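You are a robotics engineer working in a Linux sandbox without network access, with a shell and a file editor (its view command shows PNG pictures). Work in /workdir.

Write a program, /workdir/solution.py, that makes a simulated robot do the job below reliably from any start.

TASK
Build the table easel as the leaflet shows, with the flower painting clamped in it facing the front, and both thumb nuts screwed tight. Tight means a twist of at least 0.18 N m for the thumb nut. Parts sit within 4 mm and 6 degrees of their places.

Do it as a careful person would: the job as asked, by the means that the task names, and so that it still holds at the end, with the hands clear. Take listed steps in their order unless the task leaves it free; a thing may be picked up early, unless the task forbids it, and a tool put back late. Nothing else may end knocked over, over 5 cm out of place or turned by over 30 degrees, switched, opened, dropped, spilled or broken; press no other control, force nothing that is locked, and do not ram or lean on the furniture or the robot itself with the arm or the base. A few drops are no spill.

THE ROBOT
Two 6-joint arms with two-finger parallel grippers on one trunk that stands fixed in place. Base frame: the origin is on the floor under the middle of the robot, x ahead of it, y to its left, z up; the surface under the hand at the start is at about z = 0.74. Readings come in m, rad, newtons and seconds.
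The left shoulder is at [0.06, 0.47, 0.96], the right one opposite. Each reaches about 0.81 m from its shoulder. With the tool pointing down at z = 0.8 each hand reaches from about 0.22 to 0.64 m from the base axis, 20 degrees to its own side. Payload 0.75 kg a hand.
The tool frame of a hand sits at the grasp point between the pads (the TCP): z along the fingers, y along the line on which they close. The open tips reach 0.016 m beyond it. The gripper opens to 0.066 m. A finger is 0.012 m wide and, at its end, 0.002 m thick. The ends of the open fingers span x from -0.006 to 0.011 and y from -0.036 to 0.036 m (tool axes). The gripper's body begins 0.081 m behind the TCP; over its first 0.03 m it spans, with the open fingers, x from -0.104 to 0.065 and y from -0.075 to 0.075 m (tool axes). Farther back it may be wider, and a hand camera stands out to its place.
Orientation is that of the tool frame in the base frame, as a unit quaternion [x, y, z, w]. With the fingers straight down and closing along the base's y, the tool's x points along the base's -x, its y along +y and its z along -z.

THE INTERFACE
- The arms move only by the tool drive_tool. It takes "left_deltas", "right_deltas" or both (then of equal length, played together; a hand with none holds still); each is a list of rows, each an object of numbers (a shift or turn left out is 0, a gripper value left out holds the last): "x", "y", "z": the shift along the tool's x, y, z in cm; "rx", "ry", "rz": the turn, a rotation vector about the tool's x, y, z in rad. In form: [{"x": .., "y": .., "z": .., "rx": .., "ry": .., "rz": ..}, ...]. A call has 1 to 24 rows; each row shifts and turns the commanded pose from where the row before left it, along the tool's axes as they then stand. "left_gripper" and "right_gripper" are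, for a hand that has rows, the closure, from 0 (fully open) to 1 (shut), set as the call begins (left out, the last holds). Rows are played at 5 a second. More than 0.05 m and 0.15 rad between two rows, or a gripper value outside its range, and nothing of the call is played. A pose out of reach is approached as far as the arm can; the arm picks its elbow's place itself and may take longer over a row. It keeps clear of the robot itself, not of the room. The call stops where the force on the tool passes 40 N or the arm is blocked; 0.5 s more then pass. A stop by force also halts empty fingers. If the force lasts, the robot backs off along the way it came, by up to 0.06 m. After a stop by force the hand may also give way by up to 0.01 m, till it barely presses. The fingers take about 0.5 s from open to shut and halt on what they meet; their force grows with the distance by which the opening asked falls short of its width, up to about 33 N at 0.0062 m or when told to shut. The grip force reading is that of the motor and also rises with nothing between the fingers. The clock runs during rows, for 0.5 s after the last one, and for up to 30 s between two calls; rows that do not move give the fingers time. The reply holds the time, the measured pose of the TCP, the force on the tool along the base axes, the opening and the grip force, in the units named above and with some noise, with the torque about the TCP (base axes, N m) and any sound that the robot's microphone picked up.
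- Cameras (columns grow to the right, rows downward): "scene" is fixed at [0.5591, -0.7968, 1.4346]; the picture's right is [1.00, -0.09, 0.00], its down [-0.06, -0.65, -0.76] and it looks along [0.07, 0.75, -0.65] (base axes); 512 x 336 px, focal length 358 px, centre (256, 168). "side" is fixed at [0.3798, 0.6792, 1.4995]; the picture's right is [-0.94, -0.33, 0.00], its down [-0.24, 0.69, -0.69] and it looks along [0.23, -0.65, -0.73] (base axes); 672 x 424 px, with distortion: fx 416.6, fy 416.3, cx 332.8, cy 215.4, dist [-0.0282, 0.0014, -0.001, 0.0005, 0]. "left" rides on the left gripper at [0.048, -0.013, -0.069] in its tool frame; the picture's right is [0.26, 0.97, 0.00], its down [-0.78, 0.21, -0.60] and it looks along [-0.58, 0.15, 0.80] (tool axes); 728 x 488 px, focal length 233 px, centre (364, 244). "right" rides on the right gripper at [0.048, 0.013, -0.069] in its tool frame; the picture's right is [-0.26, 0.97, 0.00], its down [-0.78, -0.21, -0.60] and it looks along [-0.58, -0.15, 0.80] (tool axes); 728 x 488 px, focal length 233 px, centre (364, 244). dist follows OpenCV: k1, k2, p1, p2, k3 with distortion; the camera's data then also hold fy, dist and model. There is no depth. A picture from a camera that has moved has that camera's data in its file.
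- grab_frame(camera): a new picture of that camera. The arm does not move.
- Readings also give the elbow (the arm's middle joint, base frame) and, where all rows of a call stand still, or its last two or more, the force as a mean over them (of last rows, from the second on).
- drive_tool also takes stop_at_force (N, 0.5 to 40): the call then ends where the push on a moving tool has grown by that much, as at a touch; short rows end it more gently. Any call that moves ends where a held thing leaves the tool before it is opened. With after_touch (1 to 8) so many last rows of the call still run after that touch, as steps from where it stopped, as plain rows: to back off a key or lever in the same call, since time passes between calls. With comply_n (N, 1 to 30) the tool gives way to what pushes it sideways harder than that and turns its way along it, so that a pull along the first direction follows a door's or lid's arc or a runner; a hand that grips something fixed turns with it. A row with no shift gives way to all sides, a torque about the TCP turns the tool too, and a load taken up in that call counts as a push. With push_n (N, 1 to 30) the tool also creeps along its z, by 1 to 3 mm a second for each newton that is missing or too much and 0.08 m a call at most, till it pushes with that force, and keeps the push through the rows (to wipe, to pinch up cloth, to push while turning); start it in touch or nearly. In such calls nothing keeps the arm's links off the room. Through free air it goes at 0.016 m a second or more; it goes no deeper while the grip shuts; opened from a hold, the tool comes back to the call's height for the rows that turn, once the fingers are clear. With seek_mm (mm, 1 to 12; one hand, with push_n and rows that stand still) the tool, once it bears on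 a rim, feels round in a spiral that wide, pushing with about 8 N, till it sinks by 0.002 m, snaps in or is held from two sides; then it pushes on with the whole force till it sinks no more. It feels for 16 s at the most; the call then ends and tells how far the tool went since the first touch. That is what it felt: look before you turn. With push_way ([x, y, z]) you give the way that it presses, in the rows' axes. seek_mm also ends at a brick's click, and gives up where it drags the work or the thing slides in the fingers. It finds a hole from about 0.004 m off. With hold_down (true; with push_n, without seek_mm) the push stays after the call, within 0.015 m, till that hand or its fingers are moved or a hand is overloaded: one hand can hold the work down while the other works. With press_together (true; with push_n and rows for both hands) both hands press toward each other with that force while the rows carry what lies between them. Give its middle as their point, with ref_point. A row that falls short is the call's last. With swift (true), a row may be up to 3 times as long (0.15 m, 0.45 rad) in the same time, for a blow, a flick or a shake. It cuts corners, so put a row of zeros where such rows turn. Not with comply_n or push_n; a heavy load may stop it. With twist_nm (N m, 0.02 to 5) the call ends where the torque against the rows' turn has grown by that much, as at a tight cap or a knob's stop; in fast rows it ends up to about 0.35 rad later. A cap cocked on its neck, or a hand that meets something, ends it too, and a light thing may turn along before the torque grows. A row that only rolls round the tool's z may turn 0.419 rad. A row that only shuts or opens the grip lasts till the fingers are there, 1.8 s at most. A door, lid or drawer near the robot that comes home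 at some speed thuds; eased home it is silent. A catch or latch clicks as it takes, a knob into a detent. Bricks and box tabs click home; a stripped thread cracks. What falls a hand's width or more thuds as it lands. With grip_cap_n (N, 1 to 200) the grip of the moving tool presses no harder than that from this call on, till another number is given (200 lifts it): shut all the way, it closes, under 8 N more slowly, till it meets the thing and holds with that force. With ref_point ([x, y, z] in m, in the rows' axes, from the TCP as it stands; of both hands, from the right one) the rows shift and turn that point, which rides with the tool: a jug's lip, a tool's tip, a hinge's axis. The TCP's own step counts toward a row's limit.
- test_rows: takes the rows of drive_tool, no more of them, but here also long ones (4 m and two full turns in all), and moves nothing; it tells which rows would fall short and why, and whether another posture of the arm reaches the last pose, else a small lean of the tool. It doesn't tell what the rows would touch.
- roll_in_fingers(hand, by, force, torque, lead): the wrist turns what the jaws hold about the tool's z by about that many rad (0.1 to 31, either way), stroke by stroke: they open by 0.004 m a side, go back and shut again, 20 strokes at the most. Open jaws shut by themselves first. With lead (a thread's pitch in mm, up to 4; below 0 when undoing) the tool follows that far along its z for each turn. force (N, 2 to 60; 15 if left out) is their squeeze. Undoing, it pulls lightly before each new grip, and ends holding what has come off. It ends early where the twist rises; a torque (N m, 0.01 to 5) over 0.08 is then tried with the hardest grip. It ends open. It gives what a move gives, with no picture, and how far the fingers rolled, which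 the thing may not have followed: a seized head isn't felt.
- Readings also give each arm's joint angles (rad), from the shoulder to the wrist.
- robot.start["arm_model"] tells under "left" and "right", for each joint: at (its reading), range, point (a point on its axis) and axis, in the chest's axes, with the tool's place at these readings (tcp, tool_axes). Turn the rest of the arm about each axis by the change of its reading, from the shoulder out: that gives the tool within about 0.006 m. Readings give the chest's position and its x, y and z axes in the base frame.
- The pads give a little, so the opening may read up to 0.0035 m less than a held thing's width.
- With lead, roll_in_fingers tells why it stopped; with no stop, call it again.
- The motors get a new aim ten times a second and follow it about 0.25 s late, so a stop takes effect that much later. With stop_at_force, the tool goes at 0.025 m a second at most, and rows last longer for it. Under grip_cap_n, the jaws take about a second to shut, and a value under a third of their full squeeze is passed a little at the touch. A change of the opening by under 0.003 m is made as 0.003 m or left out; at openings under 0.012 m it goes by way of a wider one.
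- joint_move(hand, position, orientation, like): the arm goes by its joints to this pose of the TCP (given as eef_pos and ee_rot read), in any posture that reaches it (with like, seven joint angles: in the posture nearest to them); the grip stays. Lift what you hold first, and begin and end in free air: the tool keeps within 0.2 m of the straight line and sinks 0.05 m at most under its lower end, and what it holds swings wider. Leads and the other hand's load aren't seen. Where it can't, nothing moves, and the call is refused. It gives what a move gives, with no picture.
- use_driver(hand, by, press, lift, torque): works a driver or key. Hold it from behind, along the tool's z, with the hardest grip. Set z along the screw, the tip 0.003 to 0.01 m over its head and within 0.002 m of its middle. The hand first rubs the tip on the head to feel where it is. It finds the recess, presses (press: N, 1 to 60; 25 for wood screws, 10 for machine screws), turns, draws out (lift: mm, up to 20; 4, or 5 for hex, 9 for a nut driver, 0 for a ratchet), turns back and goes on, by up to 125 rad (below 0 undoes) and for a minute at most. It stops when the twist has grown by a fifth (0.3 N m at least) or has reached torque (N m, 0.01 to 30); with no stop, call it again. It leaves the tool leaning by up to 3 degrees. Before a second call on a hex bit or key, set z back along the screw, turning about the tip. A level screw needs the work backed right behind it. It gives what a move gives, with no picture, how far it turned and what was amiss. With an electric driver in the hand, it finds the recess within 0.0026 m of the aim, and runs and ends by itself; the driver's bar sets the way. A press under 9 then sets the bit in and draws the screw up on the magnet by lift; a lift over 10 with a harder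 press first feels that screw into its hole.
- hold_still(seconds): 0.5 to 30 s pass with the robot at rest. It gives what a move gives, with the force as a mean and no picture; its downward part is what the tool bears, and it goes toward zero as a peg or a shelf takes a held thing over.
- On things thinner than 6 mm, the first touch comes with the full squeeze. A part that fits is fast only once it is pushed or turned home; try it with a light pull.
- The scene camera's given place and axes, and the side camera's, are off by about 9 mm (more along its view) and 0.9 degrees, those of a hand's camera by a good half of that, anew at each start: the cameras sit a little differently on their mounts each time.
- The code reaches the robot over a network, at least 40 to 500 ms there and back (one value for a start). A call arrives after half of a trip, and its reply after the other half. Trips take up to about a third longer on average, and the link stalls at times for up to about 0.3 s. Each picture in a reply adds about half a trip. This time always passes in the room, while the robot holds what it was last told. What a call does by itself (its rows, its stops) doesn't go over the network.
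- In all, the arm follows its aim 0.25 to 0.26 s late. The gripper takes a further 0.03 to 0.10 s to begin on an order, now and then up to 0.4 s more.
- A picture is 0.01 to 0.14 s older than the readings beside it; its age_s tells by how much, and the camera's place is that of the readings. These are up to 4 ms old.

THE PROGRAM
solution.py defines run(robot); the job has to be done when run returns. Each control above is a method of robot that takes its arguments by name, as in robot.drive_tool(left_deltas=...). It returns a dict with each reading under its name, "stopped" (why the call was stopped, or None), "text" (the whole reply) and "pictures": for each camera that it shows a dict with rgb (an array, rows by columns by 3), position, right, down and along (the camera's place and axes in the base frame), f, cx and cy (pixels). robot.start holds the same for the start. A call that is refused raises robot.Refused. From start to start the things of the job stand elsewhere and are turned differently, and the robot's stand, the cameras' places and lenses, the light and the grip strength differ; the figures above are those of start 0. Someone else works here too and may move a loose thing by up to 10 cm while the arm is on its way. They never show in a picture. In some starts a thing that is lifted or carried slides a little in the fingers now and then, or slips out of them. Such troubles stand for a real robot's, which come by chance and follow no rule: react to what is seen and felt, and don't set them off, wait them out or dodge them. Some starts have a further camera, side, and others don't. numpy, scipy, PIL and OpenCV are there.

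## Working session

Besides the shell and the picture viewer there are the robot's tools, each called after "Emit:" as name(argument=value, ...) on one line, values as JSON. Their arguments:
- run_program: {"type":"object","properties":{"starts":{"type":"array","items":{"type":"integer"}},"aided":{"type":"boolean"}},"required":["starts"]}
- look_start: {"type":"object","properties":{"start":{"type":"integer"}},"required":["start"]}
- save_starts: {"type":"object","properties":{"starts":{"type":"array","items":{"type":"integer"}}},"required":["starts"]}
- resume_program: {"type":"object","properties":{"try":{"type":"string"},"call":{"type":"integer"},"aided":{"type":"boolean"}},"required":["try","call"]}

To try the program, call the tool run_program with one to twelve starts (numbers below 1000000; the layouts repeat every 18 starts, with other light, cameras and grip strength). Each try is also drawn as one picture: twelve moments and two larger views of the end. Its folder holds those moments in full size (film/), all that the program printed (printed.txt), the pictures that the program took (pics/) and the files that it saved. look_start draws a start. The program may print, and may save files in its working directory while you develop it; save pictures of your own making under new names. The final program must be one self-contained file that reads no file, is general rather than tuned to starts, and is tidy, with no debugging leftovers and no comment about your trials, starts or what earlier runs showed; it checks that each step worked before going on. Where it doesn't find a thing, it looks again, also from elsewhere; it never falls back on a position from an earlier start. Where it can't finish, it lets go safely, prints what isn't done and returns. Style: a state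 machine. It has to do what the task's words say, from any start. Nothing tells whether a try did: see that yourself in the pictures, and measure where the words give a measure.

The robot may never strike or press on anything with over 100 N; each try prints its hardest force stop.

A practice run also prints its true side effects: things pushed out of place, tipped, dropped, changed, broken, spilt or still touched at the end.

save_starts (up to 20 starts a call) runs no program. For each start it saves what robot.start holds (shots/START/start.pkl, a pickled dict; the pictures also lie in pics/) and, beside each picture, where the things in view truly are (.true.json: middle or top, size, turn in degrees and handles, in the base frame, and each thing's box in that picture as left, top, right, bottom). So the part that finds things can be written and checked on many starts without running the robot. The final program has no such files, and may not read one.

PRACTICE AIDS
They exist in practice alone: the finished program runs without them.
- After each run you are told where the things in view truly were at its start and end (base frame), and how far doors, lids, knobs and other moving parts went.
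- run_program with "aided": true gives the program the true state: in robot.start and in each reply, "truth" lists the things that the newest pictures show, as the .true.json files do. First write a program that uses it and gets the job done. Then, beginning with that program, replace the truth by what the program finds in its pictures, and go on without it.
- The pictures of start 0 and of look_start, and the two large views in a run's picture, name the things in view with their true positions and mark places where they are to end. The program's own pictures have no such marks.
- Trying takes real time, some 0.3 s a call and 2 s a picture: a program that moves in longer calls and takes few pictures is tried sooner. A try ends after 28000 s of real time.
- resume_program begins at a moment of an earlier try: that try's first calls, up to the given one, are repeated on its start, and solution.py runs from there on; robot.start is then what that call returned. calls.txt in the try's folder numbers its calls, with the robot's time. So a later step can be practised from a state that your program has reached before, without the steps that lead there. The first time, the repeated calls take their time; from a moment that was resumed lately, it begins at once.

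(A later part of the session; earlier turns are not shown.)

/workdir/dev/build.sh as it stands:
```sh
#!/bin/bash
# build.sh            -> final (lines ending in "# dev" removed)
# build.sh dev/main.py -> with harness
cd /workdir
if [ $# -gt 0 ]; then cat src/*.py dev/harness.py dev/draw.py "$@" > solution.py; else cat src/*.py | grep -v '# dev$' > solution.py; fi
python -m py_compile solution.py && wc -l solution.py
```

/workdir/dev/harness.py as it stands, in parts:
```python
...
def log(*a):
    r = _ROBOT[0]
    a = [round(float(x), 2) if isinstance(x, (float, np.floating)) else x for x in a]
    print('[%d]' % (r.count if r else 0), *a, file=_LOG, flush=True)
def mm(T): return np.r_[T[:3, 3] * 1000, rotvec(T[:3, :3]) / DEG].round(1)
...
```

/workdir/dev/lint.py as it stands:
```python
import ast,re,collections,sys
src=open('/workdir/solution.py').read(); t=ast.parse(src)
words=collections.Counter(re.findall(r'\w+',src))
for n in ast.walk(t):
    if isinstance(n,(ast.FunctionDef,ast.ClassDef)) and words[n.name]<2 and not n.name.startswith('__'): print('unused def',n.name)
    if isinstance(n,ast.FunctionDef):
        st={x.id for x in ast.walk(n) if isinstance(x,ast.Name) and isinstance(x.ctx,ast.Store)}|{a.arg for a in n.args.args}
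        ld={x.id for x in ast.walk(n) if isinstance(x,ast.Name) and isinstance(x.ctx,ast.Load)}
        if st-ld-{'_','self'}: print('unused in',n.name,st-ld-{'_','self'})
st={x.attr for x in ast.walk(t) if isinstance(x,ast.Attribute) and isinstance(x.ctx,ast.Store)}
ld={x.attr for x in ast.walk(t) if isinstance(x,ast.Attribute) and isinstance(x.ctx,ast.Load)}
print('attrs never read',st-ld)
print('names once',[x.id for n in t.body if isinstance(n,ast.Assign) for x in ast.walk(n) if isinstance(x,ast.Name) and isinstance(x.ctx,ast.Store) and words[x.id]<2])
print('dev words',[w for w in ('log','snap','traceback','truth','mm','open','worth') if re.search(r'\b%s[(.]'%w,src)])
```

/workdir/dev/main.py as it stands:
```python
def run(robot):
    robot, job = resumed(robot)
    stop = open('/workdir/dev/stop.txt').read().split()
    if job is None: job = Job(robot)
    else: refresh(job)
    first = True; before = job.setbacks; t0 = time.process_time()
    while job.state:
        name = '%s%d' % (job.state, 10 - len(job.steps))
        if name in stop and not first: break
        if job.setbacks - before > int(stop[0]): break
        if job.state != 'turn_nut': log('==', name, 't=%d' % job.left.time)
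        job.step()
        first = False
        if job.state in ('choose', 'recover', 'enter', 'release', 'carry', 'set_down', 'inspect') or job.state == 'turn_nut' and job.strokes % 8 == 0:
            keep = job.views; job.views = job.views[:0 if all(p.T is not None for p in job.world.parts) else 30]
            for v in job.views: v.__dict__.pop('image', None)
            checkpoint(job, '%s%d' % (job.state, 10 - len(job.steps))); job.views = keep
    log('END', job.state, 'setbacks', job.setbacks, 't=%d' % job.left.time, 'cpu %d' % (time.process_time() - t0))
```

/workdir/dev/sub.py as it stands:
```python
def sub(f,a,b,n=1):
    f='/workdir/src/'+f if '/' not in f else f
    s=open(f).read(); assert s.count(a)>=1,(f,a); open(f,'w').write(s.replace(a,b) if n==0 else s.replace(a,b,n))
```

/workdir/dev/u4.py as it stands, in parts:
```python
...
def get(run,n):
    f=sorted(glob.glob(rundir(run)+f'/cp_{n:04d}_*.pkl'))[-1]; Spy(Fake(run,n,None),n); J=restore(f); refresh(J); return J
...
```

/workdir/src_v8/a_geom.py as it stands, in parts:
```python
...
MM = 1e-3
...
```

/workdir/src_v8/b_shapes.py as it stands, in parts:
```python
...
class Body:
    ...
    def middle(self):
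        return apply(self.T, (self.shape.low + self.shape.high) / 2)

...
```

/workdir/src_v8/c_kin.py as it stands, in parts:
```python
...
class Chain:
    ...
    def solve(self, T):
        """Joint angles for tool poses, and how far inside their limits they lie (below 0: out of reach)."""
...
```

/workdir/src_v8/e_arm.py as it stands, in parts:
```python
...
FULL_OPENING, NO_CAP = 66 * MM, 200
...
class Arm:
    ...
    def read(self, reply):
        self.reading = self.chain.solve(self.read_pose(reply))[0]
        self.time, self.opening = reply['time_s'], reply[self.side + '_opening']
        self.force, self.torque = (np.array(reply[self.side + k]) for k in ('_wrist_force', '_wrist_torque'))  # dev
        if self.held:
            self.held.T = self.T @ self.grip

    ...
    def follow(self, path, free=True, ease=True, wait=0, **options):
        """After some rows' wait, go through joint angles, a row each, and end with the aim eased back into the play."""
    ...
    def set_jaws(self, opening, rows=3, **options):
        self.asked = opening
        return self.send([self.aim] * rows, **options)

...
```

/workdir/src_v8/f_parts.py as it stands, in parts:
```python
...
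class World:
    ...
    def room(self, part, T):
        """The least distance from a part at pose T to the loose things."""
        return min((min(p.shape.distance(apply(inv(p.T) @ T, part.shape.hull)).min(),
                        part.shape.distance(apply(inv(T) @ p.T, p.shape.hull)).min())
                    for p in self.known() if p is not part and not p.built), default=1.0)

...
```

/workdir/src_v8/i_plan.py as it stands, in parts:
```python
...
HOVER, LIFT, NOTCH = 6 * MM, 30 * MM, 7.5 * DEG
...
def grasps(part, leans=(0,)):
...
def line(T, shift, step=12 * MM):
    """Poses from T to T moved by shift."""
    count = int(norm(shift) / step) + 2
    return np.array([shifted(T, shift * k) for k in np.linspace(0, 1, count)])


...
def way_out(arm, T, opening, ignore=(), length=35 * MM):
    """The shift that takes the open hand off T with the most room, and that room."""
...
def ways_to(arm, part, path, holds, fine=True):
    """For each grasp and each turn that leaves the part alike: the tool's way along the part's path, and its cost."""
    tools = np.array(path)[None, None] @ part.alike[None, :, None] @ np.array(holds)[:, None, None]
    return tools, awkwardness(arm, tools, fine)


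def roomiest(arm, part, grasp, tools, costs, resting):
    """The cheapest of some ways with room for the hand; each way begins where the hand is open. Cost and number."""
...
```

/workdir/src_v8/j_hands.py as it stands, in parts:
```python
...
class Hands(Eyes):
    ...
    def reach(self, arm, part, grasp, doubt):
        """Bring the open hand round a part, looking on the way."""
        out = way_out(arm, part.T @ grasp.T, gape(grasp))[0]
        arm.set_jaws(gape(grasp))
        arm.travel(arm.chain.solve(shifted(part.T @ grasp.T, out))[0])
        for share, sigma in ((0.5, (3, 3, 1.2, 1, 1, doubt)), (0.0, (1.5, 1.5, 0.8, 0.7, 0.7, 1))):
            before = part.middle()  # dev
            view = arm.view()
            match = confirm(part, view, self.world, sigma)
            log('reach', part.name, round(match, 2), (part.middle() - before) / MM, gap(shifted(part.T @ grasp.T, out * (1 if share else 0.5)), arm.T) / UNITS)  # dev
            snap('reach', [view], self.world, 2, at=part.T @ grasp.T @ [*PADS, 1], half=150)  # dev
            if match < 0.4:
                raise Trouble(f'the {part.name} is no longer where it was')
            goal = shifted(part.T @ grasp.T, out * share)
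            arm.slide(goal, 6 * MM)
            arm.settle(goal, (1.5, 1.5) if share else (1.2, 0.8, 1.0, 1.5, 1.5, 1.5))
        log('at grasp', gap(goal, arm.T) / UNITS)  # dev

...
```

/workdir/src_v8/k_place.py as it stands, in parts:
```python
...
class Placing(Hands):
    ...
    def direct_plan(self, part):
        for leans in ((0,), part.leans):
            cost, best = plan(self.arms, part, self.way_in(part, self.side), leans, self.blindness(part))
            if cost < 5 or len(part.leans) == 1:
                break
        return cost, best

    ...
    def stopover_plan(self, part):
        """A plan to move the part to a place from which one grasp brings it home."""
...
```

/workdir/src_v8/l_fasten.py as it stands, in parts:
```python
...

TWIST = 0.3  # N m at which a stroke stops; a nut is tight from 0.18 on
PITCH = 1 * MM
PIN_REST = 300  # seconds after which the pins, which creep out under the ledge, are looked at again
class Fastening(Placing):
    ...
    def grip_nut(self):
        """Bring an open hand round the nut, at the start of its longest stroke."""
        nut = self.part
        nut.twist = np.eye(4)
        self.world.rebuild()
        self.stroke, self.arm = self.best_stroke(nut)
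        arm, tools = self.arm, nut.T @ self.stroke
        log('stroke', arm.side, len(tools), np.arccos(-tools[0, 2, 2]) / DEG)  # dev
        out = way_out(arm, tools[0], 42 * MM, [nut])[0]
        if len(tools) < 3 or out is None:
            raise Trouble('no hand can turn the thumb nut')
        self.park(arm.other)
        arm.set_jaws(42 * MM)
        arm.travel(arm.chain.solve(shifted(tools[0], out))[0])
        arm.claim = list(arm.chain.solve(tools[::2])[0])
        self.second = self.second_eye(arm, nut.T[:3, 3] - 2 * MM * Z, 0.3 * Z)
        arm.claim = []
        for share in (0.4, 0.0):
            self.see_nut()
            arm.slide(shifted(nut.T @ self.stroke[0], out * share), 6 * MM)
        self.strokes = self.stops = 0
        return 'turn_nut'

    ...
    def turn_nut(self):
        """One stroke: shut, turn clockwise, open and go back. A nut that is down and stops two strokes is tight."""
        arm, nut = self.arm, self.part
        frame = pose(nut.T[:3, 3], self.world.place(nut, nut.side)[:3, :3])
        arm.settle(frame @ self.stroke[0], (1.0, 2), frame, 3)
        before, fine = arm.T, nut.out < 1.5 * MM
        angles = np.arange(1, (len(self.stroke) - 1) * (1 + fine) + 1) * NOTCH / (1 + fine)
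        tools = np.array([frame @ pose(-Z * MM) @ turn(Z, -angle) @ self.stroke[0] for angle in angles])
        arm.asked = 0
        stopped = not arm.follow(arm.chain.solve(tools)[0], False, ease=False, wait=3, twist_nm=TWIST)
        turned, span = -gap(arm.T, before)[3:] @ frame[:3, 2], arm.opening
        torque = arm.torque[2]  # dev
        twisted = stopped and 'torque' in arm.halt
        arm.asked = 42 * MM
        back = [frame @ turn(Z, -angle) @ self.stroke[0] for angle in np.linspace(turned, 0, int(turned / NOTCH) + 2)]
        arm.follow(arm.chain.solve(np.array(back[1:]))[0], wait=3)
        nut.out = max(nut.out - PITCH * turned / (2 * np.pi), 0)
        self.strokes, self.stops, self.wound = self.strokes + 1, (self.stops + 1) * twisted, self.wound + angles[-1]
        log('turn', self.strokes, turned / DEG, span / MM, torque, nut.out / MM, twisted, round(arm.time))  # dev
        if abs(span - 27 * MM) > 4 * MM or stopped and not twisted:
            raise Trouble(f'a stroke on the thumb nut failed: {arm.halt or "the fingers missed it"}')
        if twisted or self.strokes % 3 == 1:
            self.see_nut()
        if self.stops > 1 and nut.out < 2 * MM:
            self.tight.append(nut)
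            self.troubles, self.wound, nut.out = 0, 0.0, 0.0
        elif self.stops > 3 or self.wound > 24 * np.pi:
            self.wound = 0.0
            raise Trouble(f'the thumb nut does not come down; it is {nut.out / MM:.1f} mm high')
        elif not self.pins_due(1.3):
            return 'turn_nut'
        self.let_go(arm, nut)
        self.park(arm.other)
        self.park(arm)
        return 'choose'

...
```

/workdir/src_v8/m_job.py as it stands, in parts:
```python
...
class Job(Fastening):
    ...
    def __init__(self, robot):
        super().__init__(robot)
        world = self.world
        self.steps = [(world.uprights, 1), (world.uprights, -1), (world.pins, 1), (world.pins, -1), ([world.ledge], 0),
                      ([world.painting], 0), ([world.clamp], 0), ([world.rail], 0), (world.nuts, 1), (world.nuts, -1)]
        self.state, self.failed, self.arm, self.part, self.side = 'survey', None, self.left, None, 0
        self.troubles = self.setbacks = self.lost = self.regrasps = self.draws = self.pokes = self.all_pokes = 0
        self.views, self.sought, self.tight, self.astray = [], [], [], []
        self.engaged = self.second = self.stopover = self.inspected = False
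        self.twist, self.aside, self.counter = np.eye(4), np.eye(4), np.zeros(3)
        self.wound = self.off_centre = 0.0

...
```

```bash
cd /workdir && python - <<'E'
exec(open('/workdir/dev/sub.py').read())
sub('l_fasten.py', """TWIST = 0.3  # N m at which a stroke stops; a nut is tight from 0.18 on
""", """TWISTS = 0.3, 0.22  # N m at which a stroke stops, the second if the fingers slip sooner; a nut is tight from 0.18 on
""")
sub('l_fasten.py', """        self.strokes = self.stops = 0
""", """        self.strokes = self.jams = 0
""")
sub('l_fasten.py', """        arm.asked = 0
        stopped = not arm.follow(arm.chain.solve(tools)[0], False, ease=False, wait=3, twist_nm=TWIST)
""", """        arm.asked, twist = 0, TWISTS[int(self.wound > 14 * np.pi)]
        stopped = not arm.follow(arm.chain.solve(tools)[0], False, ease=False, wait=3, twist_nm=twist)
""")
sub('l_fasten.py', """        self.strokes, self.stops, self.wound = self.strokes + 1, (self.stops + 1) * twisted, self.wound + angles[-1]
""", """        self.strokes, self.wound = self.strokes + 1, self.wound + turned
""")
sub('l_fasten.py', """        if self.stops > 1 and nut.out < 2 * MM:
            self.tight.append(nut)
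            self.troubles, self.wound, nut.out = 0, 0.0, 0.0
        elif self.stops > 3 or self.wound > 24 * np.pi:
            self.wound = 0.0
            raise""", """        self.stops += twisted and nut.out < 2 * MM
        self.jams += twisted and nut.out >= 2 * MM
        if self.stops > 1:
            self.tight.append(nut)
            self.troubles, self.stops, self.wound, nut.out = 0, 0, 0.0, 0.0
        elif self.jams > 3 or self.wound > (24 + 4 * self.troubles) * np.pi:
            raise""")
sub('m_job.py', """        self.troubles = self.setbacks = self.lost = self.regrasps = self.draws = self.pokes = self.all_pokes = 0
""", """        self.troubles = self.setbacks = self.lost = self.regrasps = self.draws = 0
        self.pokes = self.all_pokes = self.strokes = self.stops = self.jams = 0
""")
E
grep -n "TWIST" src/*.py; awk '/carry2|carry3/{f=1} f' runs/065_start360/log.txt | grep -n -B3 -A45 "has left the fingers" | head -90 | cut -c1-200
```

```text
src/l_fasten.py:5:TWISTS = 0.3, 0.22  # N m at which a stroke stops, the second if the fingers slip sooner; a nut is tight from 0.18 on
src/l_fasten.py:58:        arm.asked, twist = 0, TWISTS[int(self.wound > 14 * np.pi)]
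45-[291] carry 0.97 22 [  47.7   56.5   92.8 -154.4   61.7  127.5]
46-[291] raised 3
47-[293] STOP drive_tool stopped in row 14 (right hand): the held thing left the tool; the commanded pose is now the measured one
48:[293] TROUBLE the stop pin has left the fingers
49-[293] == recover3 t=678
50-[301] sight [0.79]
51-[301] easel [565.7  16.2 740.2   0.1  -0.2  24.7] [-0.1  0.8  0.2  0.3 -0.   0.1]
52-[302] == choose3 t=699
53-[302] == seek3 t=699
54-[307] seek stop pin [ 537.5 -145.   760. ] ba93 pa95 up78 le97 cl95 he99 ra133 st90 th94 th79
55-[308] == choose3 t=715
56-[308] == spot3 t=715
57-[314] spot stop pin 0.93 [-1.8  1.9  2.2] 3.04
58-[315] == choose3 t=731
59-[315] plan stop pin right 28.62 16.49 0 [ 0.  0. 27.] [ 0.8  0.6 -0.   0.6 -0.8 -0.1 -0.   0.1 -1. ]
60-[315] == take3 t=731
61-[319]   confirm [0.0, 0.95]
62-[319] reach stop pin 0.95 [-0.2 -0.   0.2] [ 1.1  0.4 -0.6  0.3 -0.1  0.1]
63-[321]   confirm [0.0, 0.95]
64-[321] reach stop pin 0.95 [-0.1  0.4  0.3] [ 0.5 -0.4  0.  -0.3  0.1 -0.1]
65-[322] at grasp [ 0.   0.1 -0.5 -0.1 -0.1 -0. ]
66-[323] shut 11.8 22.3
67-[324] == set_down3 t=766
68-[324] rest [ 585.9 -289.5  753.6  105.3   36.4 -105.3] 1.81 15.24 0.0
69-[324] rest [ 624.6 -383.8  753.1  110.    30.1 -110. ] 1.81 15.21 0.0
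70-[324] rest [ 527.  -210.6  754.    74.3   65.9  -74.3] 1.81 28.6 0.0
71-[324] rest [ 529.5 -218.1  754.    74.3   65.9  -74.3] 1.81 21.75 0.0
72-[324] rest [ 544.5 -378.1  753.3   74.3   65.9  -74.3] 1.81 28.58 0.0
73-[324] rest [ 490.8 -329.4  753.5   52.    78.7  -52. ] 1.81 14.78 0.0
74-[324] rest [ 595.8 -276.3  753.7 -115.3   22.3  115.3] 1.81 15.31 0.0
75-[324] rest [ 522.9 -243.6  753.8   57.7   76.   -57.7] 1.81 14.78 0.0
76-[324] rest [ 587.1 -276.9  753.7 -101.2   41.3  101.2] 1.81 15.32 0.0
77-[324] rest [ 525.4 -263.6  753.8   57.7   76.   -57.7] 1.81 14.78 0.0
78-[324] rest [ 633.3 -298.8  753.6 -115.3   22.3  115.3] 1.81 15.91 0.0
79-[324] rest [ 523.3 -343.8  753.6 -115.3   22.3  115.3] 1.81 28.23 0.0
80-[324] set down stop pin [ 522.9 -243.6  753.8   80.6  -61.2   80.6]
81-[331] == choose3 t=799
82-[331] == see_pin3 t=799
83-[334] sight [0.86]
84-[334] pin 1 right 0.89 0.0 [-9.3 -9.6  0.8] ([0.8], ([0.563, 0.009], -66.0))
85-[337] == choose3 t=818
86-[337] == spot3 t=818
87-[341] spot stop pin 0.05 False False
88-[342] == choose3 t=828
89-[342] == seek3 t=828
90-[347]   holed 0 []
91-[347]   holed 17 [0.9599999785423279, 0.9700000286102295]
92-[347] seek stop pin [ 487.5 -275.   760. ] ba93 pa95 up78 le97 cl95 he99 ra133 st83 th94 th79
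93-[348] == choose3 t=843
--
291-[621] shut 14.3 22.0
292-[623] hold [0.92] 145 [ 0.3  0.4 -0.4  0.  -0.   0.5]
293-[624] STOP drive_tool stopped in row 6 (left hand): the held thing left the tool; the commanded pose is now the measured one
294:[624] TROUBLE the painting has left the fingers
295-[624] == recover5 t=1499
296-[629] == choose5 t=1512
297-[629] == seek5 t=1512
298-[633] painted 0.23
299-[633] seek painting [495. 285. 760.] ba93 pa94 up78 cl88 he99 ra133 th94 th79
300-[634] == choose5 t=1521
301-[634] == see_pin5 t=1521
302-[638] sight [0.71, 0.7, 0.7]
303-[638] pin 1 left 0.73 0.0 [-9.2  9.5  0.4] ([0.6], ([0.564, 0.009], -65.0))
304-[640] == choose5 t=1549
305-[640] == see_pin5 t=1549
306-[643] sight [0.66, 0.66, 0.66]
307-[643] pin -1 right 0.87 0.25 [-11.  -11.3   0.8] ([1.4], ([0.564, 0.009], -65.0))
308-[645] == choose5 t=1567
309-[645] == spot5 t=1567
310-[649] spot painting 1.04 [0.2 0.4 0.4] 0.09
311-[650] == choose5 t=1576
312-[650] plan painting left 2.53 inf 0 [  0.  80. 105.] [ 0.  -0.1  1.  -1.  -0.   0.   0.  -1.  -0.1]
313-[650] == take5 t=1576
314-[654]   confirm [0.0, 0.97]
315-[654] reach painting 0.97 [-0.7 -2.7  1.2] [-1.5 -2.   0.8  0.2 -0.3  0.3]
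316-[656]   confirm [0.0, 0.96]
317-[656] reach painting 0.96 [ 0.2 -0.6 -0.6] [-0.  -0.9 -0.8 -0.1  0.1  0.4]
318-[657] at grasp [-0.4  0.8  0.2  0.1  0.1 -0.1]
319-[658] shut 14.3 21.5
320-[660] hold [0.91] 146 [-0.1  0.2 -0.1 -0.   0.   0. ]
321-[661] == carry5 t=1603
322-[662] glance 0.76 [0.1 1.6 0. ]
323-[662] carry 1.69 0 [ -30.8   27.5  106.8 -131.7   47.2  -29.9]
324-[662] raised 4
325-[668] == align5 t=1631
326-[670] see [-6.4  2.  54.4  0.3 -0.5 -0.3] ba52/200 le80/207 up66/51 up76/193 st69/10 pa92/160 14.3
327-[675] see [-1.5  2.7 18.8  0.4  0.3  0.1] ba55/223 le74/168 up52/73 up66/45 st72/8 pa92/190 14.3
328-[678] see [-0.6  0.5 17.7  0.3 -0.2 -0. ] ba52/221 le76/164 up45/69 up66/51 st66/9 pa90/188 14.3
329-[680] see [-0.7  0.5 17.8  0.3 -0.2 -0.1] ba54/221 le74/164 up49/70 up66/47 st75/9 pa91/188 14.3
330-[681] == enter5 t=1641
```

```bash
cd /workdir && awk '/seek3 t=828/{f=1} f' runs/065_start360/log.txt | grep -v -E "confirm|holed|rest|  in " | head -75 | cut -c1-200; cat src/i_plan.py
```

```text
[342] == seek3 t=828
[347] seek stop pin [ 487.5 -275.   760. ] ba93 pa95 up78 le97 cl95 he99 ra133 st83 th94 th79
[348] == choose3 t=843
[348] == spot3 t=843
[352] spot stop pin 0.88 [-0.9 -0.5  0.4] 1.7
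[353] == choose3 t=860
[353] TROUBLE no arm can bring the stop pin to its place
[353] == recover3 t=860
[355] == choose3 t=872
[355] == spot3 t=872
[360] spot stop pin 0.95 [-0.2  0.2 -0. ] 0.3
[361] == choose3 t=884
[361] TROUBLE no arm can bring the stop pin to its place
[361] == recover3 t=884
[363] == choose3 t=896
[363] == spot3 t=896
[369] spot stop pin 0.91 [0.  0.1 0. ] 0.28
[370] == choose3 t=913
[370] TROUBLE no arm can bring the stop pin to its place
[370] == recover3 t=913
[372] == choose3 t=926
[372] == spot3 t=926
[377] spot stop pin 0.88 [-0.2 -0.  -0.1] 0.07
[378] == choose3 t=938
[378] TROUBLE no arm can bring the stop pin to its place
[378] == recover3 t=938
[380] == choose3 t=952
[380] == spot3 t=952
[385] spot stop pin 0.95 [0.4 0.  0. ] 0.75
[386] == choose3 t=963
[386] == see_pin3 t=963
[391] sight [0.85]
[391] pin 1 left 0.92 0.0 [-9.6  9.3  0.2] ([0.8], ([0.563, 0.009], -66.0))
[393] == choose3 t=993
[393] plan stop pin right inf 27.08 0 [ 0.  0. 27.] [-0.5  0.3 -0.8  0.5  0.9  0.   0.7 -0.4 -0.6]
[393] == take3 t=993
[397] reach stop pin 0.66 [-0.1  0.5  0. ] [ 0.3 -1.8  1.3 -0.  -0.2 -0.3]
[399] reach stop pin 0.5 [-0.1  0.1  0.2] [ 0.4  0.6 -0.3 -0.1 -0.3 -0.2]
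[406] at grasp [-1.1 -1.3 -1.1  0.1  0.   0.4]
[407] shut 11.8 22.0
[408] == set_down3 t=1027
[408] set down stop pin [ 487.1 -389.4  753.2 -101.2   41.3  101.2]
[415] == choose3 t=1063
[415] == spot3 t=1063
[420] spot stop pin 0.96 [ 0.5  1.2 -0.4] 0.89
[421] == choose3 t=1079
[421] plan stop pin right 12.79 13.94 0 [ 0.  0. 27.] [ 0.6 -0.7  0.4 -0.7 -0.7 -0.   0.3 -0.3 -0.9]
[421] == take3 t=1079
[425] reach stop pin 0.94 [-0.1  0.2  0.4] [-0.4  0.8  1.9  0.3 -0.1 -0.4]
[427] reach stop pin 0.95 [-0.3 -0.1  0.2] [-0.4 -0.9 -0.3 -0.1  0.3 -0.1]
[434] at grasp [-1.1 -0.3 -0.9  0.1 -0.8  0. ]
[435] shut 11.8 22.2
[436] == carry3 t=1125
[437] glance 0.88 [-0.8  3.1  0.5]
[437] carry 4.76 31 [ 27.   52.3  68.4  65.6  49.4 151.2]
[437] raised 2
[443] == align3 t=1149
[445] hold [0.53, 0.38] 83 [-0.2 -1.4  1.2  0.1 -2.3  0. ]
[445] see [ 1.1  1.6 42.5  1.5  1.4  0.1] ba87/392 up87/280 up93/257 st79/59 st53/87 11.8
[449] see [-0.5 -0.6 23.7 -1.   1.1  0. ] ba83/383 up93/296 up91/290 st81/66 st65/105 11.8
[450] == enter3 t=1154
[450]   way 0.18 1.99
[457] see [-0.  -0.4 12.3  0.2 -0.5 -0.1] ba77/367 up90/196 up89/203 st80/57 st58/93 11.8
[457] == insert3 t=1162
[462] see [-0.1  0.1  6.7  0.6  0.6 -0.1] ba75/371 up94/202 up90/198 st78/63 st55/78 12.2
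[465] see [ 0.4 -0.1  3.9 -0.  -0.8  0.1] ba74/367 up93/196 up82/206 st80/57 st64/64 12.2
[470] == release3 t=1177
[472] == check3 t=1181
[474] locate stop pin -1 0.74 77 [-0.1  0.3  0.3 -0.6 -1.5 -0.1]
[479] == choose4 t=1204
[479] == see_pin4 t=1204
[482] sight [0.86]
[482] pin 1 left 0.92 0.0 [-9.2  9.6  0.6] ([0.2], ([0.564, 0.009], -65.0))
[484] == choose4 t=1225
[484] == see_pin4 t=1225


# ---------------------------------------------------------------- planning grasps

HEAD = np.array([-23, 0, 67]) * MM  # the face of a stop pin's head, in the upright's frame
HOVER, LIFT, NOTCH = 6 * MM, 30 * MM, 7.5 * DEG


class Grasp:
    """A tool pose T in a part's frame, with the width that it spans and how poor a hold it gives.

    Fingers that come at a lean turn the part as they shut; seated is the tool's pose after that.
    """

    def __init__(self, seated, width, cost=0.0, lean=0.0):
        self.seated, self.width, self.cost, self.lean = seated, width, cost + abs(lean) / 2, lean
        self.T = seated @ pose(PADS) @ turn(X, lean * DEG) @ pose(-PADS)


def grasps(part, leans=(0,)):
    out = []
    for point, closing, width, cost in part.grips:
        for y in (closing, -closing):
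            for angle in np.arange(0, 360, 7.5) * DEG:
                z = rot(y * angle) @ np.roll(closing, 1)
                R = np.column_stack([np.cross(y, z), y, z])
                out += [Grasp(pose(np.array(point) * MM - R @ PADS, R), width * MM, cost, lean) for lean in leans]
    return out


def line(T, shift, step=12 * MM):
    """Poses from T to T moved by shift."""
    count = int(norm(shift) / step) + 2
    return np.array([shifted(T, shift * k) for k in np.linspace(0, 1, count)])


def awkwardness(arm, tools, fine=True):
    """The cost of ways (rows of tool poses): an arm is clumsy near its limits, stretched, or with a straight wrist.

    For fine work a stretched arm is worse still, as it sways.
    """
    Q, margin = arm.chain.solve(tools)
    cost = 3 * ramp(margin, 0.08, 0) ** 2 + 12 * ramp(margin, 0.01, -0.04)
    cost += 2 * ramp(Q[..., 2], 1.1, 0.5) ** 2 + 7 * fine * ramp(Q[..., 2], 0.75, 0.5) + ramp(Q[..., 4], 0.6, 0.2) ** 2
    lowest = (tools[..., 2, :3] @ HOUSING_BALLS[:, :3].T - HOUSING_BALLS[:, 3]).min(-1) + tools[..., 2, 3]
    fair = (margin.min(-1) > -0.04) & (lowest.min(-1) > TABLE_Z) & (np.abs(np.diff(Q, axis=-2)).max((-1, -2)) < 1.2)
    return np.where(fair, cost.max(-1), np.inf)


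def cramp(room):
    return np.inf if room < -2 * MM else 3 * ramp(room, 8 * MM, 1 * MM) ** 2 + 12 * ramp(room, 2.5 * MM, -2 * MM)


def way_out(arm, T, opening, ignore=(), length=35 * MM):
    """The shift that takes the open hand off T with the most room, and that room."""
    best, back = (None, -np.inf), -T[:3, 2]
    for way in (back, unit(back + Z), Z):
        Q, margin = arm.chain.solve(line(T, way * length, 7 * MM))
        if margin.min() > min(margin[0], 0) - 0.03:
            room = arm.clearance(Q, opening, ignore, load=False, other=False, enough=9 * MM).min()
            if room > best[1] + 0.5 * MM:
                best = way * length, room
            hopeless = room < -4 * MM and way is back and arm.clearance(Q[0], opening, ignore, False, False) < 0
            if room > 8 * MM or hopeless:
                break
    return best


def gape(grasp):
    return min(grasp.width + 16 * MM, FULL_OPENING)


def ways_to(arm, part, path, holds, fine=True):
    """For each grasp and each turn that leaves the part alike: the tool's way along the part's path, and its cost."""
    tools = np.array(path)[None, None] @ part.alike[None, :, None] @ np.array(holds)[:, None, None]
    return tools, awkwardness(arm, tools, fine)


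def roomiest(arm, part, grasp, tools, costs, resting):
    """The cheapest of some ways with room for the hand; each way begins where the hand is open. Cost and number."""
    best, ignore = (np.inf, None), () if resting else [part]
    opening = gape(grasp) if resting else min(grasp.width + 8 * MM, FULL_OPENING)
    for k in np.argsort(costs)[:18]:
        if costs[k] >= best[0]:
            break
        room = way_out(arm, tools[k, 0], opening, ignore)[1]
        if room > -2 * MM:
            Q = arm.chain.solve(tools[k, 1:])[0]
            room = min(room, arm.clearance(Q, grasp.width, [part], False, False, 9 * MM).min())
        best = min(best, (costs[k] + cramp(room), k), key=lambda b: b[0])
    return best


def plan(arms, part, path, leans=(0,), extra=lambda arm, tools: 0):
    """The best arm and grasp to take a part from where it lies along a path (listed from its end), or None."""
    holds, options, best = grasps(part, leans), [], (np.inf, None)
    for arm in arms:
        picks = ways_to(arm, part, line(part.T, Z * LIFT, LIFT), [g.T for g in holds], False)
        places = ways_to(arm, part, path, [g.seated for g in holds])
        costs = places[1] + extra(arm, places[0])
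        for k, grasp in enumerate(holds):
            options.append((grasp.cost + picks[1][k].min() + costs[k].min(), arm, grasp,
                            picks[0][k], picks[1][k], places[0][k], costs[k]))
    for bound, arm, grasp, pick_tools, pick_costs, place_tools, place_costs in sorted(options, key=lambda o: o[0]):
        if bound >= best[0]:
            break
        cost, pick = roomiest(arm, part, grasp, pick_tools, pick_costs, True)
        if cost + grasp.cost + place_costs.min() < best[0]:
            more, place = roomiest(arm, part, grasp, place_tools, place_costs, False)
            if grasp.cost + cost + more < best[0]:
                best = grasp.cost + cost + more, (arm, grasp, pick, place)
    return best


def resting_places(world, part, rest, dice):
    """Poses at which the part would lie level and free, on the boards or on the table between them."""
    inside = around(world.worktop(), 5 * MM)
    eye = world.worktop().mean(0) + 30 * Z
    rays = unit(np.c_[AREA[inside], np.full(inside.sum(), TABLE_Z)] - eye)
    heights = np.zeros(inside.shape, np.float32)
    others = [p for p in world.known() if p is not part]
    heights[inside] = np.maximum(eye[2] + rays[:, 2] * cast(others, eye, rays)[0], TABLE_Z)
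    corners = apply(rest, part.shape.corners)
    foot, half = np.r_[(corners.min(0) + corners.max(0))[:2] / 2, corners[:, 2].min()], np.ptp(corners, axis=0)[:2] / 2
    places = []
    for yaw in heading(world.home[:3, 0]) + np.arange(0, 360, 7.5) * DEG:
        out = footprint(half, yaw, 8 * MM).max(-1)
        core = footprint(np.minimum(half, 0.7 * half.max() + 8 * MM), yaw, 8 * MM).max(-1)
        top = cv2.dilate(heights, (out < 7 * MM).astype(np.uint8))
        bottom = cv2.erode(heights, (core < 4 * MM).astype(np.uint8))
        cells = np.argwhere((top - bottom < 2.5 * MM) & (np.abs(top - TABLE_Z) < 12 * MM))
        for i, j in dice.permutation(cells)[:12]:
            spot = np.r_[AREA[i, j], (top[i, j] + bottom[i, j]) / 2]
            places.append(pose(spot, about(2, yaw)) @ pose(-foot) @ rest)
    return np.array(places).reshape(-1, 4, 4)


def costs_at(places, arm, part, grasp):
    tools = places[:, None] @ part.alike @ grasp.seated
    return awkwardness(arm, np.stack([tools, tools + pose(Z * LIFT) - np.eye(4)], axis=2)).min(1)


def linking_costs(places, arms, part, path, resting, leans=(0,)):
    """For each resting place, about what it costs to move the part between there and a path with one grasp."""
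    holds, least = grasps(part, leans), np.full(len(places), np.inf)
    for arm in arms:
        tools, costs = ways_to(arm, part, path, [g.T for g in holds], not resting)
        order = [k for k in np.argsort(costs.min(1)) if costs[k].min() < np.inf]
        for k in order[::len(order) // 120 + 1]:
            cost = holds[k].cost + roomiest(arm, part, holds[k], tools[k], costs[k], resting)[0]
            if cost < np.inf:
                least = np.minimum(least, cost + costs_at(places, arm, part, holds[k]))
    return least


def sweep(arm, nut, hold):
    """The longest stroke with which a hand can turn a nut clockwise: tool poses in the nut's frame."""
    middle = heading(nut.T[:3, 3] - arm.chain.shoulder) - heading((nut.T @ hold)[:3, 2])
    stroke = np.array([turn(Z, middle - a) @ hold for a in np.arange(-16, 17) * NOTCH])
    tools = nut.T @ stroke
    Q = arm.chain.solve(tools)[0]
    good = awkwardness(arm, np.stack([tools[:-1], tools[1:]], axis=1)) < 2
    good &= np.abs(np.diff(Q, axis=0)).max(1) < 0.4
    if good.any():
        good[good] = arm.clearance(Q[1:][good], 42 * MM, [nut], False, False, 9 * MM) > 2.5 * MM
    first, last = max(np.flatnonzero(np.diff(np.r_[0, good, 0])).reshape(-1, 2), key=np.ptp, default=(0, 0))
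    return stroke[first:last + 1]


def pokes():
    """Poses of a shut hand whose foremost corner bears on a pin's head, in the upright's frame, and their costs."""
    tip, poses, costs = np.array([(x, y, 16) for x in (-1.2, 8.5) for y in (-1.8, 1.8)]) * MM, [], []
    for yaw, pitch, roll in np.mgrid[-27:28:9, 2:19:4, -90:91:15].reshape(3, -1).T * DEG:
        R = about(2, yaw) @ about(1, pitch) @ about(0, roll) @ np.column_stack([-Z, Y, X])
        ends = tip @ R.T
        foremost = ends[ends[:, 0] > ends[:, 0].max() - 0.3 * MM].mean(0)
        for low in (0, 1.2, 2.4):
            poses.append(pose(HEAD - Z * low * MM - foremost, R))
            costs.append(0.5 * low + 3 * abs(yaw))
    return np.array(poses), np.array(costs)
```

```bash
cd /workdir && ls runs/065_start360 | grep -E "^(03[4-9]|040)|cp_03[4-9]"; cat dev/u4.py
```

```text
0341_spot.jpg
0347_seek.jpg
0352_spot.jpg
0360_spot.jpg
0369_spot.jpg
0377_spot.jpg
0385_spot.jpg
0391_pin.jpg
0397_reach.jpg
0399_reach.jpg
cp_0342_choose3@8307_3846_3836_10435_5441_-2401_8166.pkl
cp_0348_choose3@8506_3846_3837_10435_4668_-2513_8598.pkl
cp_0353_choose3@8621_3846_3837_10435_6300_-3309_8149.pkl
cp_0353_recover3@8621_3846_3837_10435_6300_-3309_8149.pkl
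cp_0355_choose3@8723_3846_3837_10435_3768_-3929_10413.pkl
cp_0361_choose3@8859_3846_3837_10435_6380_-3233_8175.pkl
cp_0361_recover3@8859_3846_3837_10435_6380_-3233_8175.pkl
cp_0363_choose3@8968_3846_3837_10435_3773_-3921_10408.pkl
cp_0370_choose3@9152_3846_3837_10435_6383_-3112_8166.pkl
cp_0370_recover3@9152_3846_3837_10435_6383_-3112_8166.pkl
cp_0372_choose3@9262_3846_3837_10435_3778_-3924_10406.pkl
cp_0378_choose3@9406_3846_3837_10435_6378_-3155_8172.pkl
cp_0378_recover3@9406_3846_3837_10435_6378_-3155_8172.pkl
cp_0380_choose3@9521_3846_3836_10435_3771_-3921_10408.pkl
cp_0386_choose3@9657_3846_3837_10435_6385_-3078_8197.pkl
cp_0393_choose3@9936_3830_3818_10399_3762_-3920_10406.pkl
exec(open('/workdir/dev/off.py').read())
def get(run,n):
    f=sorted(glob.glob(rundir(run)+f'/cp_{n:04d}_*.pkl'))[-1]; Spy(Fake(run,n,None),n); J=restore(f); refresh(J); return J
if __name__=='__main__':
  for run,n in (('044_start5',547),('044_start5',977),('044_start11',568)):
    J=get(run,n); pin,world,arm=J.part,J.world,J.arm
    frame = world.upright_at(pin.side)
    toward = frame[:3, :3] @ [-0.8, 1 if arm is J.left else -1, 0.1]
    points = apply(frame, np.array([(-x, 0, 64) for x in (9, 15, 21, 27)]) * MM)
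    for dist,spread in ((0.13,0.25),(0.13,0.5),(0.18,0.4),(0.1,0.4)):
        t=time.process_time(); V=list(islice(J.vantages(arm,points,dist,toward,spread,but=[pin],floor=TABLE_Z+0.05),3))
        print(run,n,pin.side,arm.side,dist,spread,len(V),[arm.route(q) is not None for q in V],[(unit(apply(inv(frame),(arm.chain.tool(q)@arm.mount)[:3,3])-[0,0,.067])*10).round() for q in V],round(time.process_time()-t,1))
  for run,n in (('044_start11',1015),('044_start11',1057)):
    J=get(run,n)
    for a in J.arms: print(n,a.side,(a.q/DEG).round(),mm(a.T),a.clearance(a.q)/MM,a.clearance(a.rest)/MM,a.opening,a.route(a.rest) is not None)
```

View /workdir/runs/065_start360/0360_spot.jpg

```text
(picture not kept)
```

```bash
cd /workdir && dev/build.sh dev/main.py >/dev/null; cat > dev/u50.py <<'E'
exec(open('/workdir/dev/u4.py').read().split("if __name__")[0])
J=get('065_start360',353); w=J.world
pin=[p for p in w.pins if not p.built][0]; print(mm(pin.T), pin.middle()/MM)
J.side=-1
for extra in (16,10,8,6):
    gape=lambda g,e=extra: min(g.width+e*MM,FULL_OPENING)
    globals()['gape']=gape
    res=[]
    for arm in J.arms:
        holds=grasps(pin)
        tools,costs=ways_to(arm,pin,line(pin.T,Z*LIFT,LIFT),[g.T for g in holds],False)
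        fin=np.isfinite(costs)
        best=sorted((roomiest(arm,pin,g,tools[k],costs[k],True)[0],k) for k,g in enumerate(holds) if fin[k].any())[:3]
        res.append((arm.side,int(fin.sum()),[(round(float(c),1),k) for c,k in best]))
    t=time.process_time()
    print(extra,res,J.stopover_plan(pin)[0],J.direct_plan(pin)[0],round(time.process_time()-t,1))
E
cat dev/off.py; python dev/u50.py
```

```text
"""Offline: load src + harness; replies(run) ; replay(run, checkpoint)"""
import sys,pickle,glob,json,time,os
sys.path.insert(0,'/workdir/dev')
from sheet import sheet
from plot import plot
OFFLINE=True
for _f in sorted(glob.glob('/workdir/src/*.py'))+['/workdir/dev/harness.py','/workdir/dev/draw.py']:
    exec(compile(open(_f).read(),_f,'exec'),globals())
def rundir(run): return sorted(glob.glob(f'/workdir/runs/*{run}'))[-1]
def replies(run):
    out={}
    with open(rundir(run)+'/replies.pkl','rb') as f:
        while True:
            try: n,name,kw,r=pickle.load(f)
            except (EOFError,pickle.UnpicklingError): return out
            out[n]=(name,kw,r)
def decode(r):
    r=dict(r)
    if r.get('pictures'): r['pictures']={c:dict(p,rgb=cv2.imdecode(p['rgb'],1)) for c,p in r['pictures'].items()}
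    return r
class Done(BaseException): pass
class Fake:
    class Refused(Exception): pass
    def __init__(s,run,n=None,until=None):
        s.R=replies(run);s.n=min(s.R) if n is None else n;s.start=decode(s.R[min(s.R)][2]);s.until=until or max(s.R)
    def __getattr__(s,name):
        def call(**kw):
            s.n+=1
            if s.n>s.until: raise Done(f'end {s.n}')
            if s.R[s.n][0]!=name: raise Done(f'diverged at {s.n}: {name} vs {s.R[s.n][0]}')
            return decode(s.R[s.n][2])
        return call
def load_cp(run,name,until=None):
    p=sorted(glob.glob(rundir(run)+f'/cp_*{name}*.pkl'))[-1];n=int(os.path.basename(p)[3:7])
    Spy(Fake(run,n,until),n);return restore(p)
def truth_of(start):
    T={}
    for f in glob.glob(f'/workdir/shots/{start%18}/pics/*.true.json'):
        for t in json.load(open(f))['things']: T[(t['name'],tuple(t['centre']))]=t
    return list(T.values())
[ 592.9 -312.7  753.7   16.3   90.4  -29. ] [ 607.8 -320.9  753.6]
16 [('left', 0, []), ('right', 262, [(inf, 4), (inf, 5), (inf, 6)])] inf inf 4.1
10 [('left', 0, []), ('right', 262, [(10.2, 9), (10.2, 57), (10.4, 39)])] 20.343947409277504 inf 11.0
8 [('left', 0, []), ('right', 262, [(9.5, 9), (9.5, 57), (10.1, 40)])] 19.955547264597683 38.275897123847855 11.6
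6 [('left', 0, []), ('right', 262, [(9.5, 9), (9.5, 57), (10.0, 40)])] 18.712936811703614 36.37605064765491 12.5
```

```bash
cd /workdir && grep -n "gape" src/*.py && python - <<'E'
exec(open('/workdir/dev/sub.py').read())
sub('i_plan.py', '''def gape(grasp):
    return min(grasp.width + 16 * MM, FULL_OPENING)
''', '''def way_round(arm, T, grasp):
    """The opening with which the hand comes round a resting part, less in a tight spot, its way out, and its room."""
    options = []
    for spare in (16 * MM, 9 * MM):
        opening = min(grasp.width + spare, FULL_OPENING)
        options.append((opening, *way_out(arm, T, opening)))
        if not -5.5 * MM < options[0][2] < 2 * MM:
            break
    return max(options, key=lambda o: o[2])
''')
sub('i_plan.py', '''    best, ignore = (np.inf, None), () if resting else [part]
    opening = gape(grasp) if resting else min(grasp.width + 8 * MM, FULL_OPENING)
''', '''    best, opening = (np.inf, None), min(grasp.width + 8 * MM, FULL_OPENING)
''')
sub('i_plan.py', '''        room = way_out(arm, tools[k, 0], opening, ignore)[1]
''', '''        *_, room = way_round(arm, tools[k, 0], grasp) if resting else way_out(arm, tools[k, 0], opening, [part])
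''')
sub('j_hands.py', '''        out = way_out(arm, part.T @ grasp.T, gape(grasp))[0]
        arm.set_jaws(gape(grasp))
''', '''        opening, out, _ = way_round(arm, part.T @ grasp.T, grasp)
        log('gape', (opening - grasp.width) / MM, _ / MM)  # dev
        arm.set_jaws(opening)
''')
E
cat > dev/u50.py <<'E'
exec(open('/workdir/dev/u4.py').read().split("if __name__")[0])
J=get('065_start360',353); w=J.world
pin=[p for p in w.pins if not p.built][0]; print(mm(pin.T), pin.middle()/MM)
J.side=-1
t=time.process_time()
print(J.stopover_plan(pin)[0],J.direct_plan(pin)[0],round(time.process_time()-t,1))
E
python dev/u50.py; for d in runs/065_start3*; do echo $d $(grep -E "^\[[0-9]+\] plan " $d/log.txt | sed -E 's/.*plan (stop |head |thumb )?([a-z]+) (left|right) ([^ ]+) ([^ ]+).*/\2:\4/' | tr '\n' ' ') $(grep END $d/log.txt); done
```

```text
src/i_plan.py:69:def gape(grasp):
src/i_plan.py:82:    opening = gape(grasp) if resting else min(grasp.width + 8 * MM, FULL_OPENING)
src/j_hands.py:10:        out = way_out(arm, part.T @ grasp.T, gape(grasp))[0]
src/j_hands.py:11:        arm.set_jaws(gape(grasp))
[ 592.9 -312.7  753.7   16.3   90.4  -29. ] [ 607.8 -320.9  753.6]
20.149747336937594 43.67128117267011 14.5
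runs/065_start354 upright:0.66 upright:0.24 pin:1.68 pin:1.74 ledge:1.04 painting:1.14 clamp:0.5 rail:0.48 nut:3.96 nut:1.63 [1285] END None setbacks 0 t=2620 cpu 175
runs/065_start355 upright:0.58 upright:0.66 pin:1.9 pin:15.75 ledge:1.11 painting:11.52 clamp:1.24 rail:2.53 nut:inf nut:0.7 nut:5.91 nut:1.16 [1462] END None setbacks 0 t=3826 cpu 257
runs/065_start356 upright:0.17 upright:0.28 pin:2.41 pin:11.21 ledge:12.49 ledge:1.3 painting:8.79 clamp:1.33 rail:2.61 nut:1.0 nut:0.82 [1204] END None setbacks 0 t=2524 cpu 193
runs/065_start357 upright:0.17 upright:0.17 pin:0.9 pin:0.93 ledge:31.04 ledge:1.35 painting:2.96 clamp:1.28 rail:2.08 nut:0.58 nut:0.52 [1158] END None setbacks 0 t=2489 cpu 200
runs/065_start358 upright:0.17 upright:0.39 pin:1.17 pin:10.5 ledge:1.2 painting:8.54 clamp:1.94 rail:2.27 nut:1.18 nut:1.34 [1250] END None setbacks 0 t=3207 cpu 198
runs/065_start359 upright:0.17 upright:0.17 pin:1.41 pin:2.34 ledge:1.16 painting:1.8 painting:1.51 painting:2.06 clamp:0.78 rail:1.67 nut:0.88 nut:0.7 [1254] END None setbacks 2 t=2772 cpu 207
runs/065_start360 upright:0.17 upright:0.41 pin:1.2 pin:0.95 pin:28.62 pin:inf pin:12.79 ledge:1.2 painting:9.39 painting:2.72 painting:2.53 clamp:1.35 rail:2.62 rail:1.65 nut:1.19 nut:0.89 [1434] END None setbacks 8 t=3442 cpu 275
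runs/065_start361 upright:0.17 upright:0.4 pin:1.18 pin:0.91 ledge:1.18 painting:6.69 clamp:1.29 rail:2.49 nut:0.85 nut:1.24 [1233] END None setbacks 0 t=2626 cpu 192
runs/065_start362 upright:0.31 upright:0.34 pin:1.45 pin:1.76 ledge:1.07 painting:10.31 clamp:0.83 rail:2.32 nut:2.86 nut:0.6 [1200] END None setbacks 0 t=2670 cpu 174
runs/065_start363 upright:0.17 upright:0.26 pin:1.52 pin:1.91 ledge:1.27 painting:8.32 clamp:1.51 rail:2.2 nut:1.12 nut:1.32 [1591] END None setbacks 3 t=3967 cpu 225
runs/065_start364 upright:0.17 upright:0.18 pin:1.54 pin:2.34 ledge:1.13 painting:1.54 clamp:0.76 clamp:0.85 rail:1.3 rail:1.41 nut:0.16 nut:0.77 [1216] END None setbacks 2 t=2812 cpu 211
runs/065_start365 upright:1.13 upright:0.17 pin:1.72 pin:0.9 ledge:1.23 painting:0.53 clamp:1.54 rail:1.01 nut:5.72 nut:0.9 nut:1.89 [1243] END None setbacks 0 t=2762 cpu 219
```

```bash
cd /workdir && dev/build.sh && awk 'length>120' solution.py; python dev/lint.py; cp solution.py dev/final_v9.py; rm -rf src_v9; cp -r src src_v9; dev/build.sh dev/main.py
```

```text
2681 solution.py
attrs never read set()
names once []
dev words ['mm', 'open', 'worth']
2874 solution.py
```

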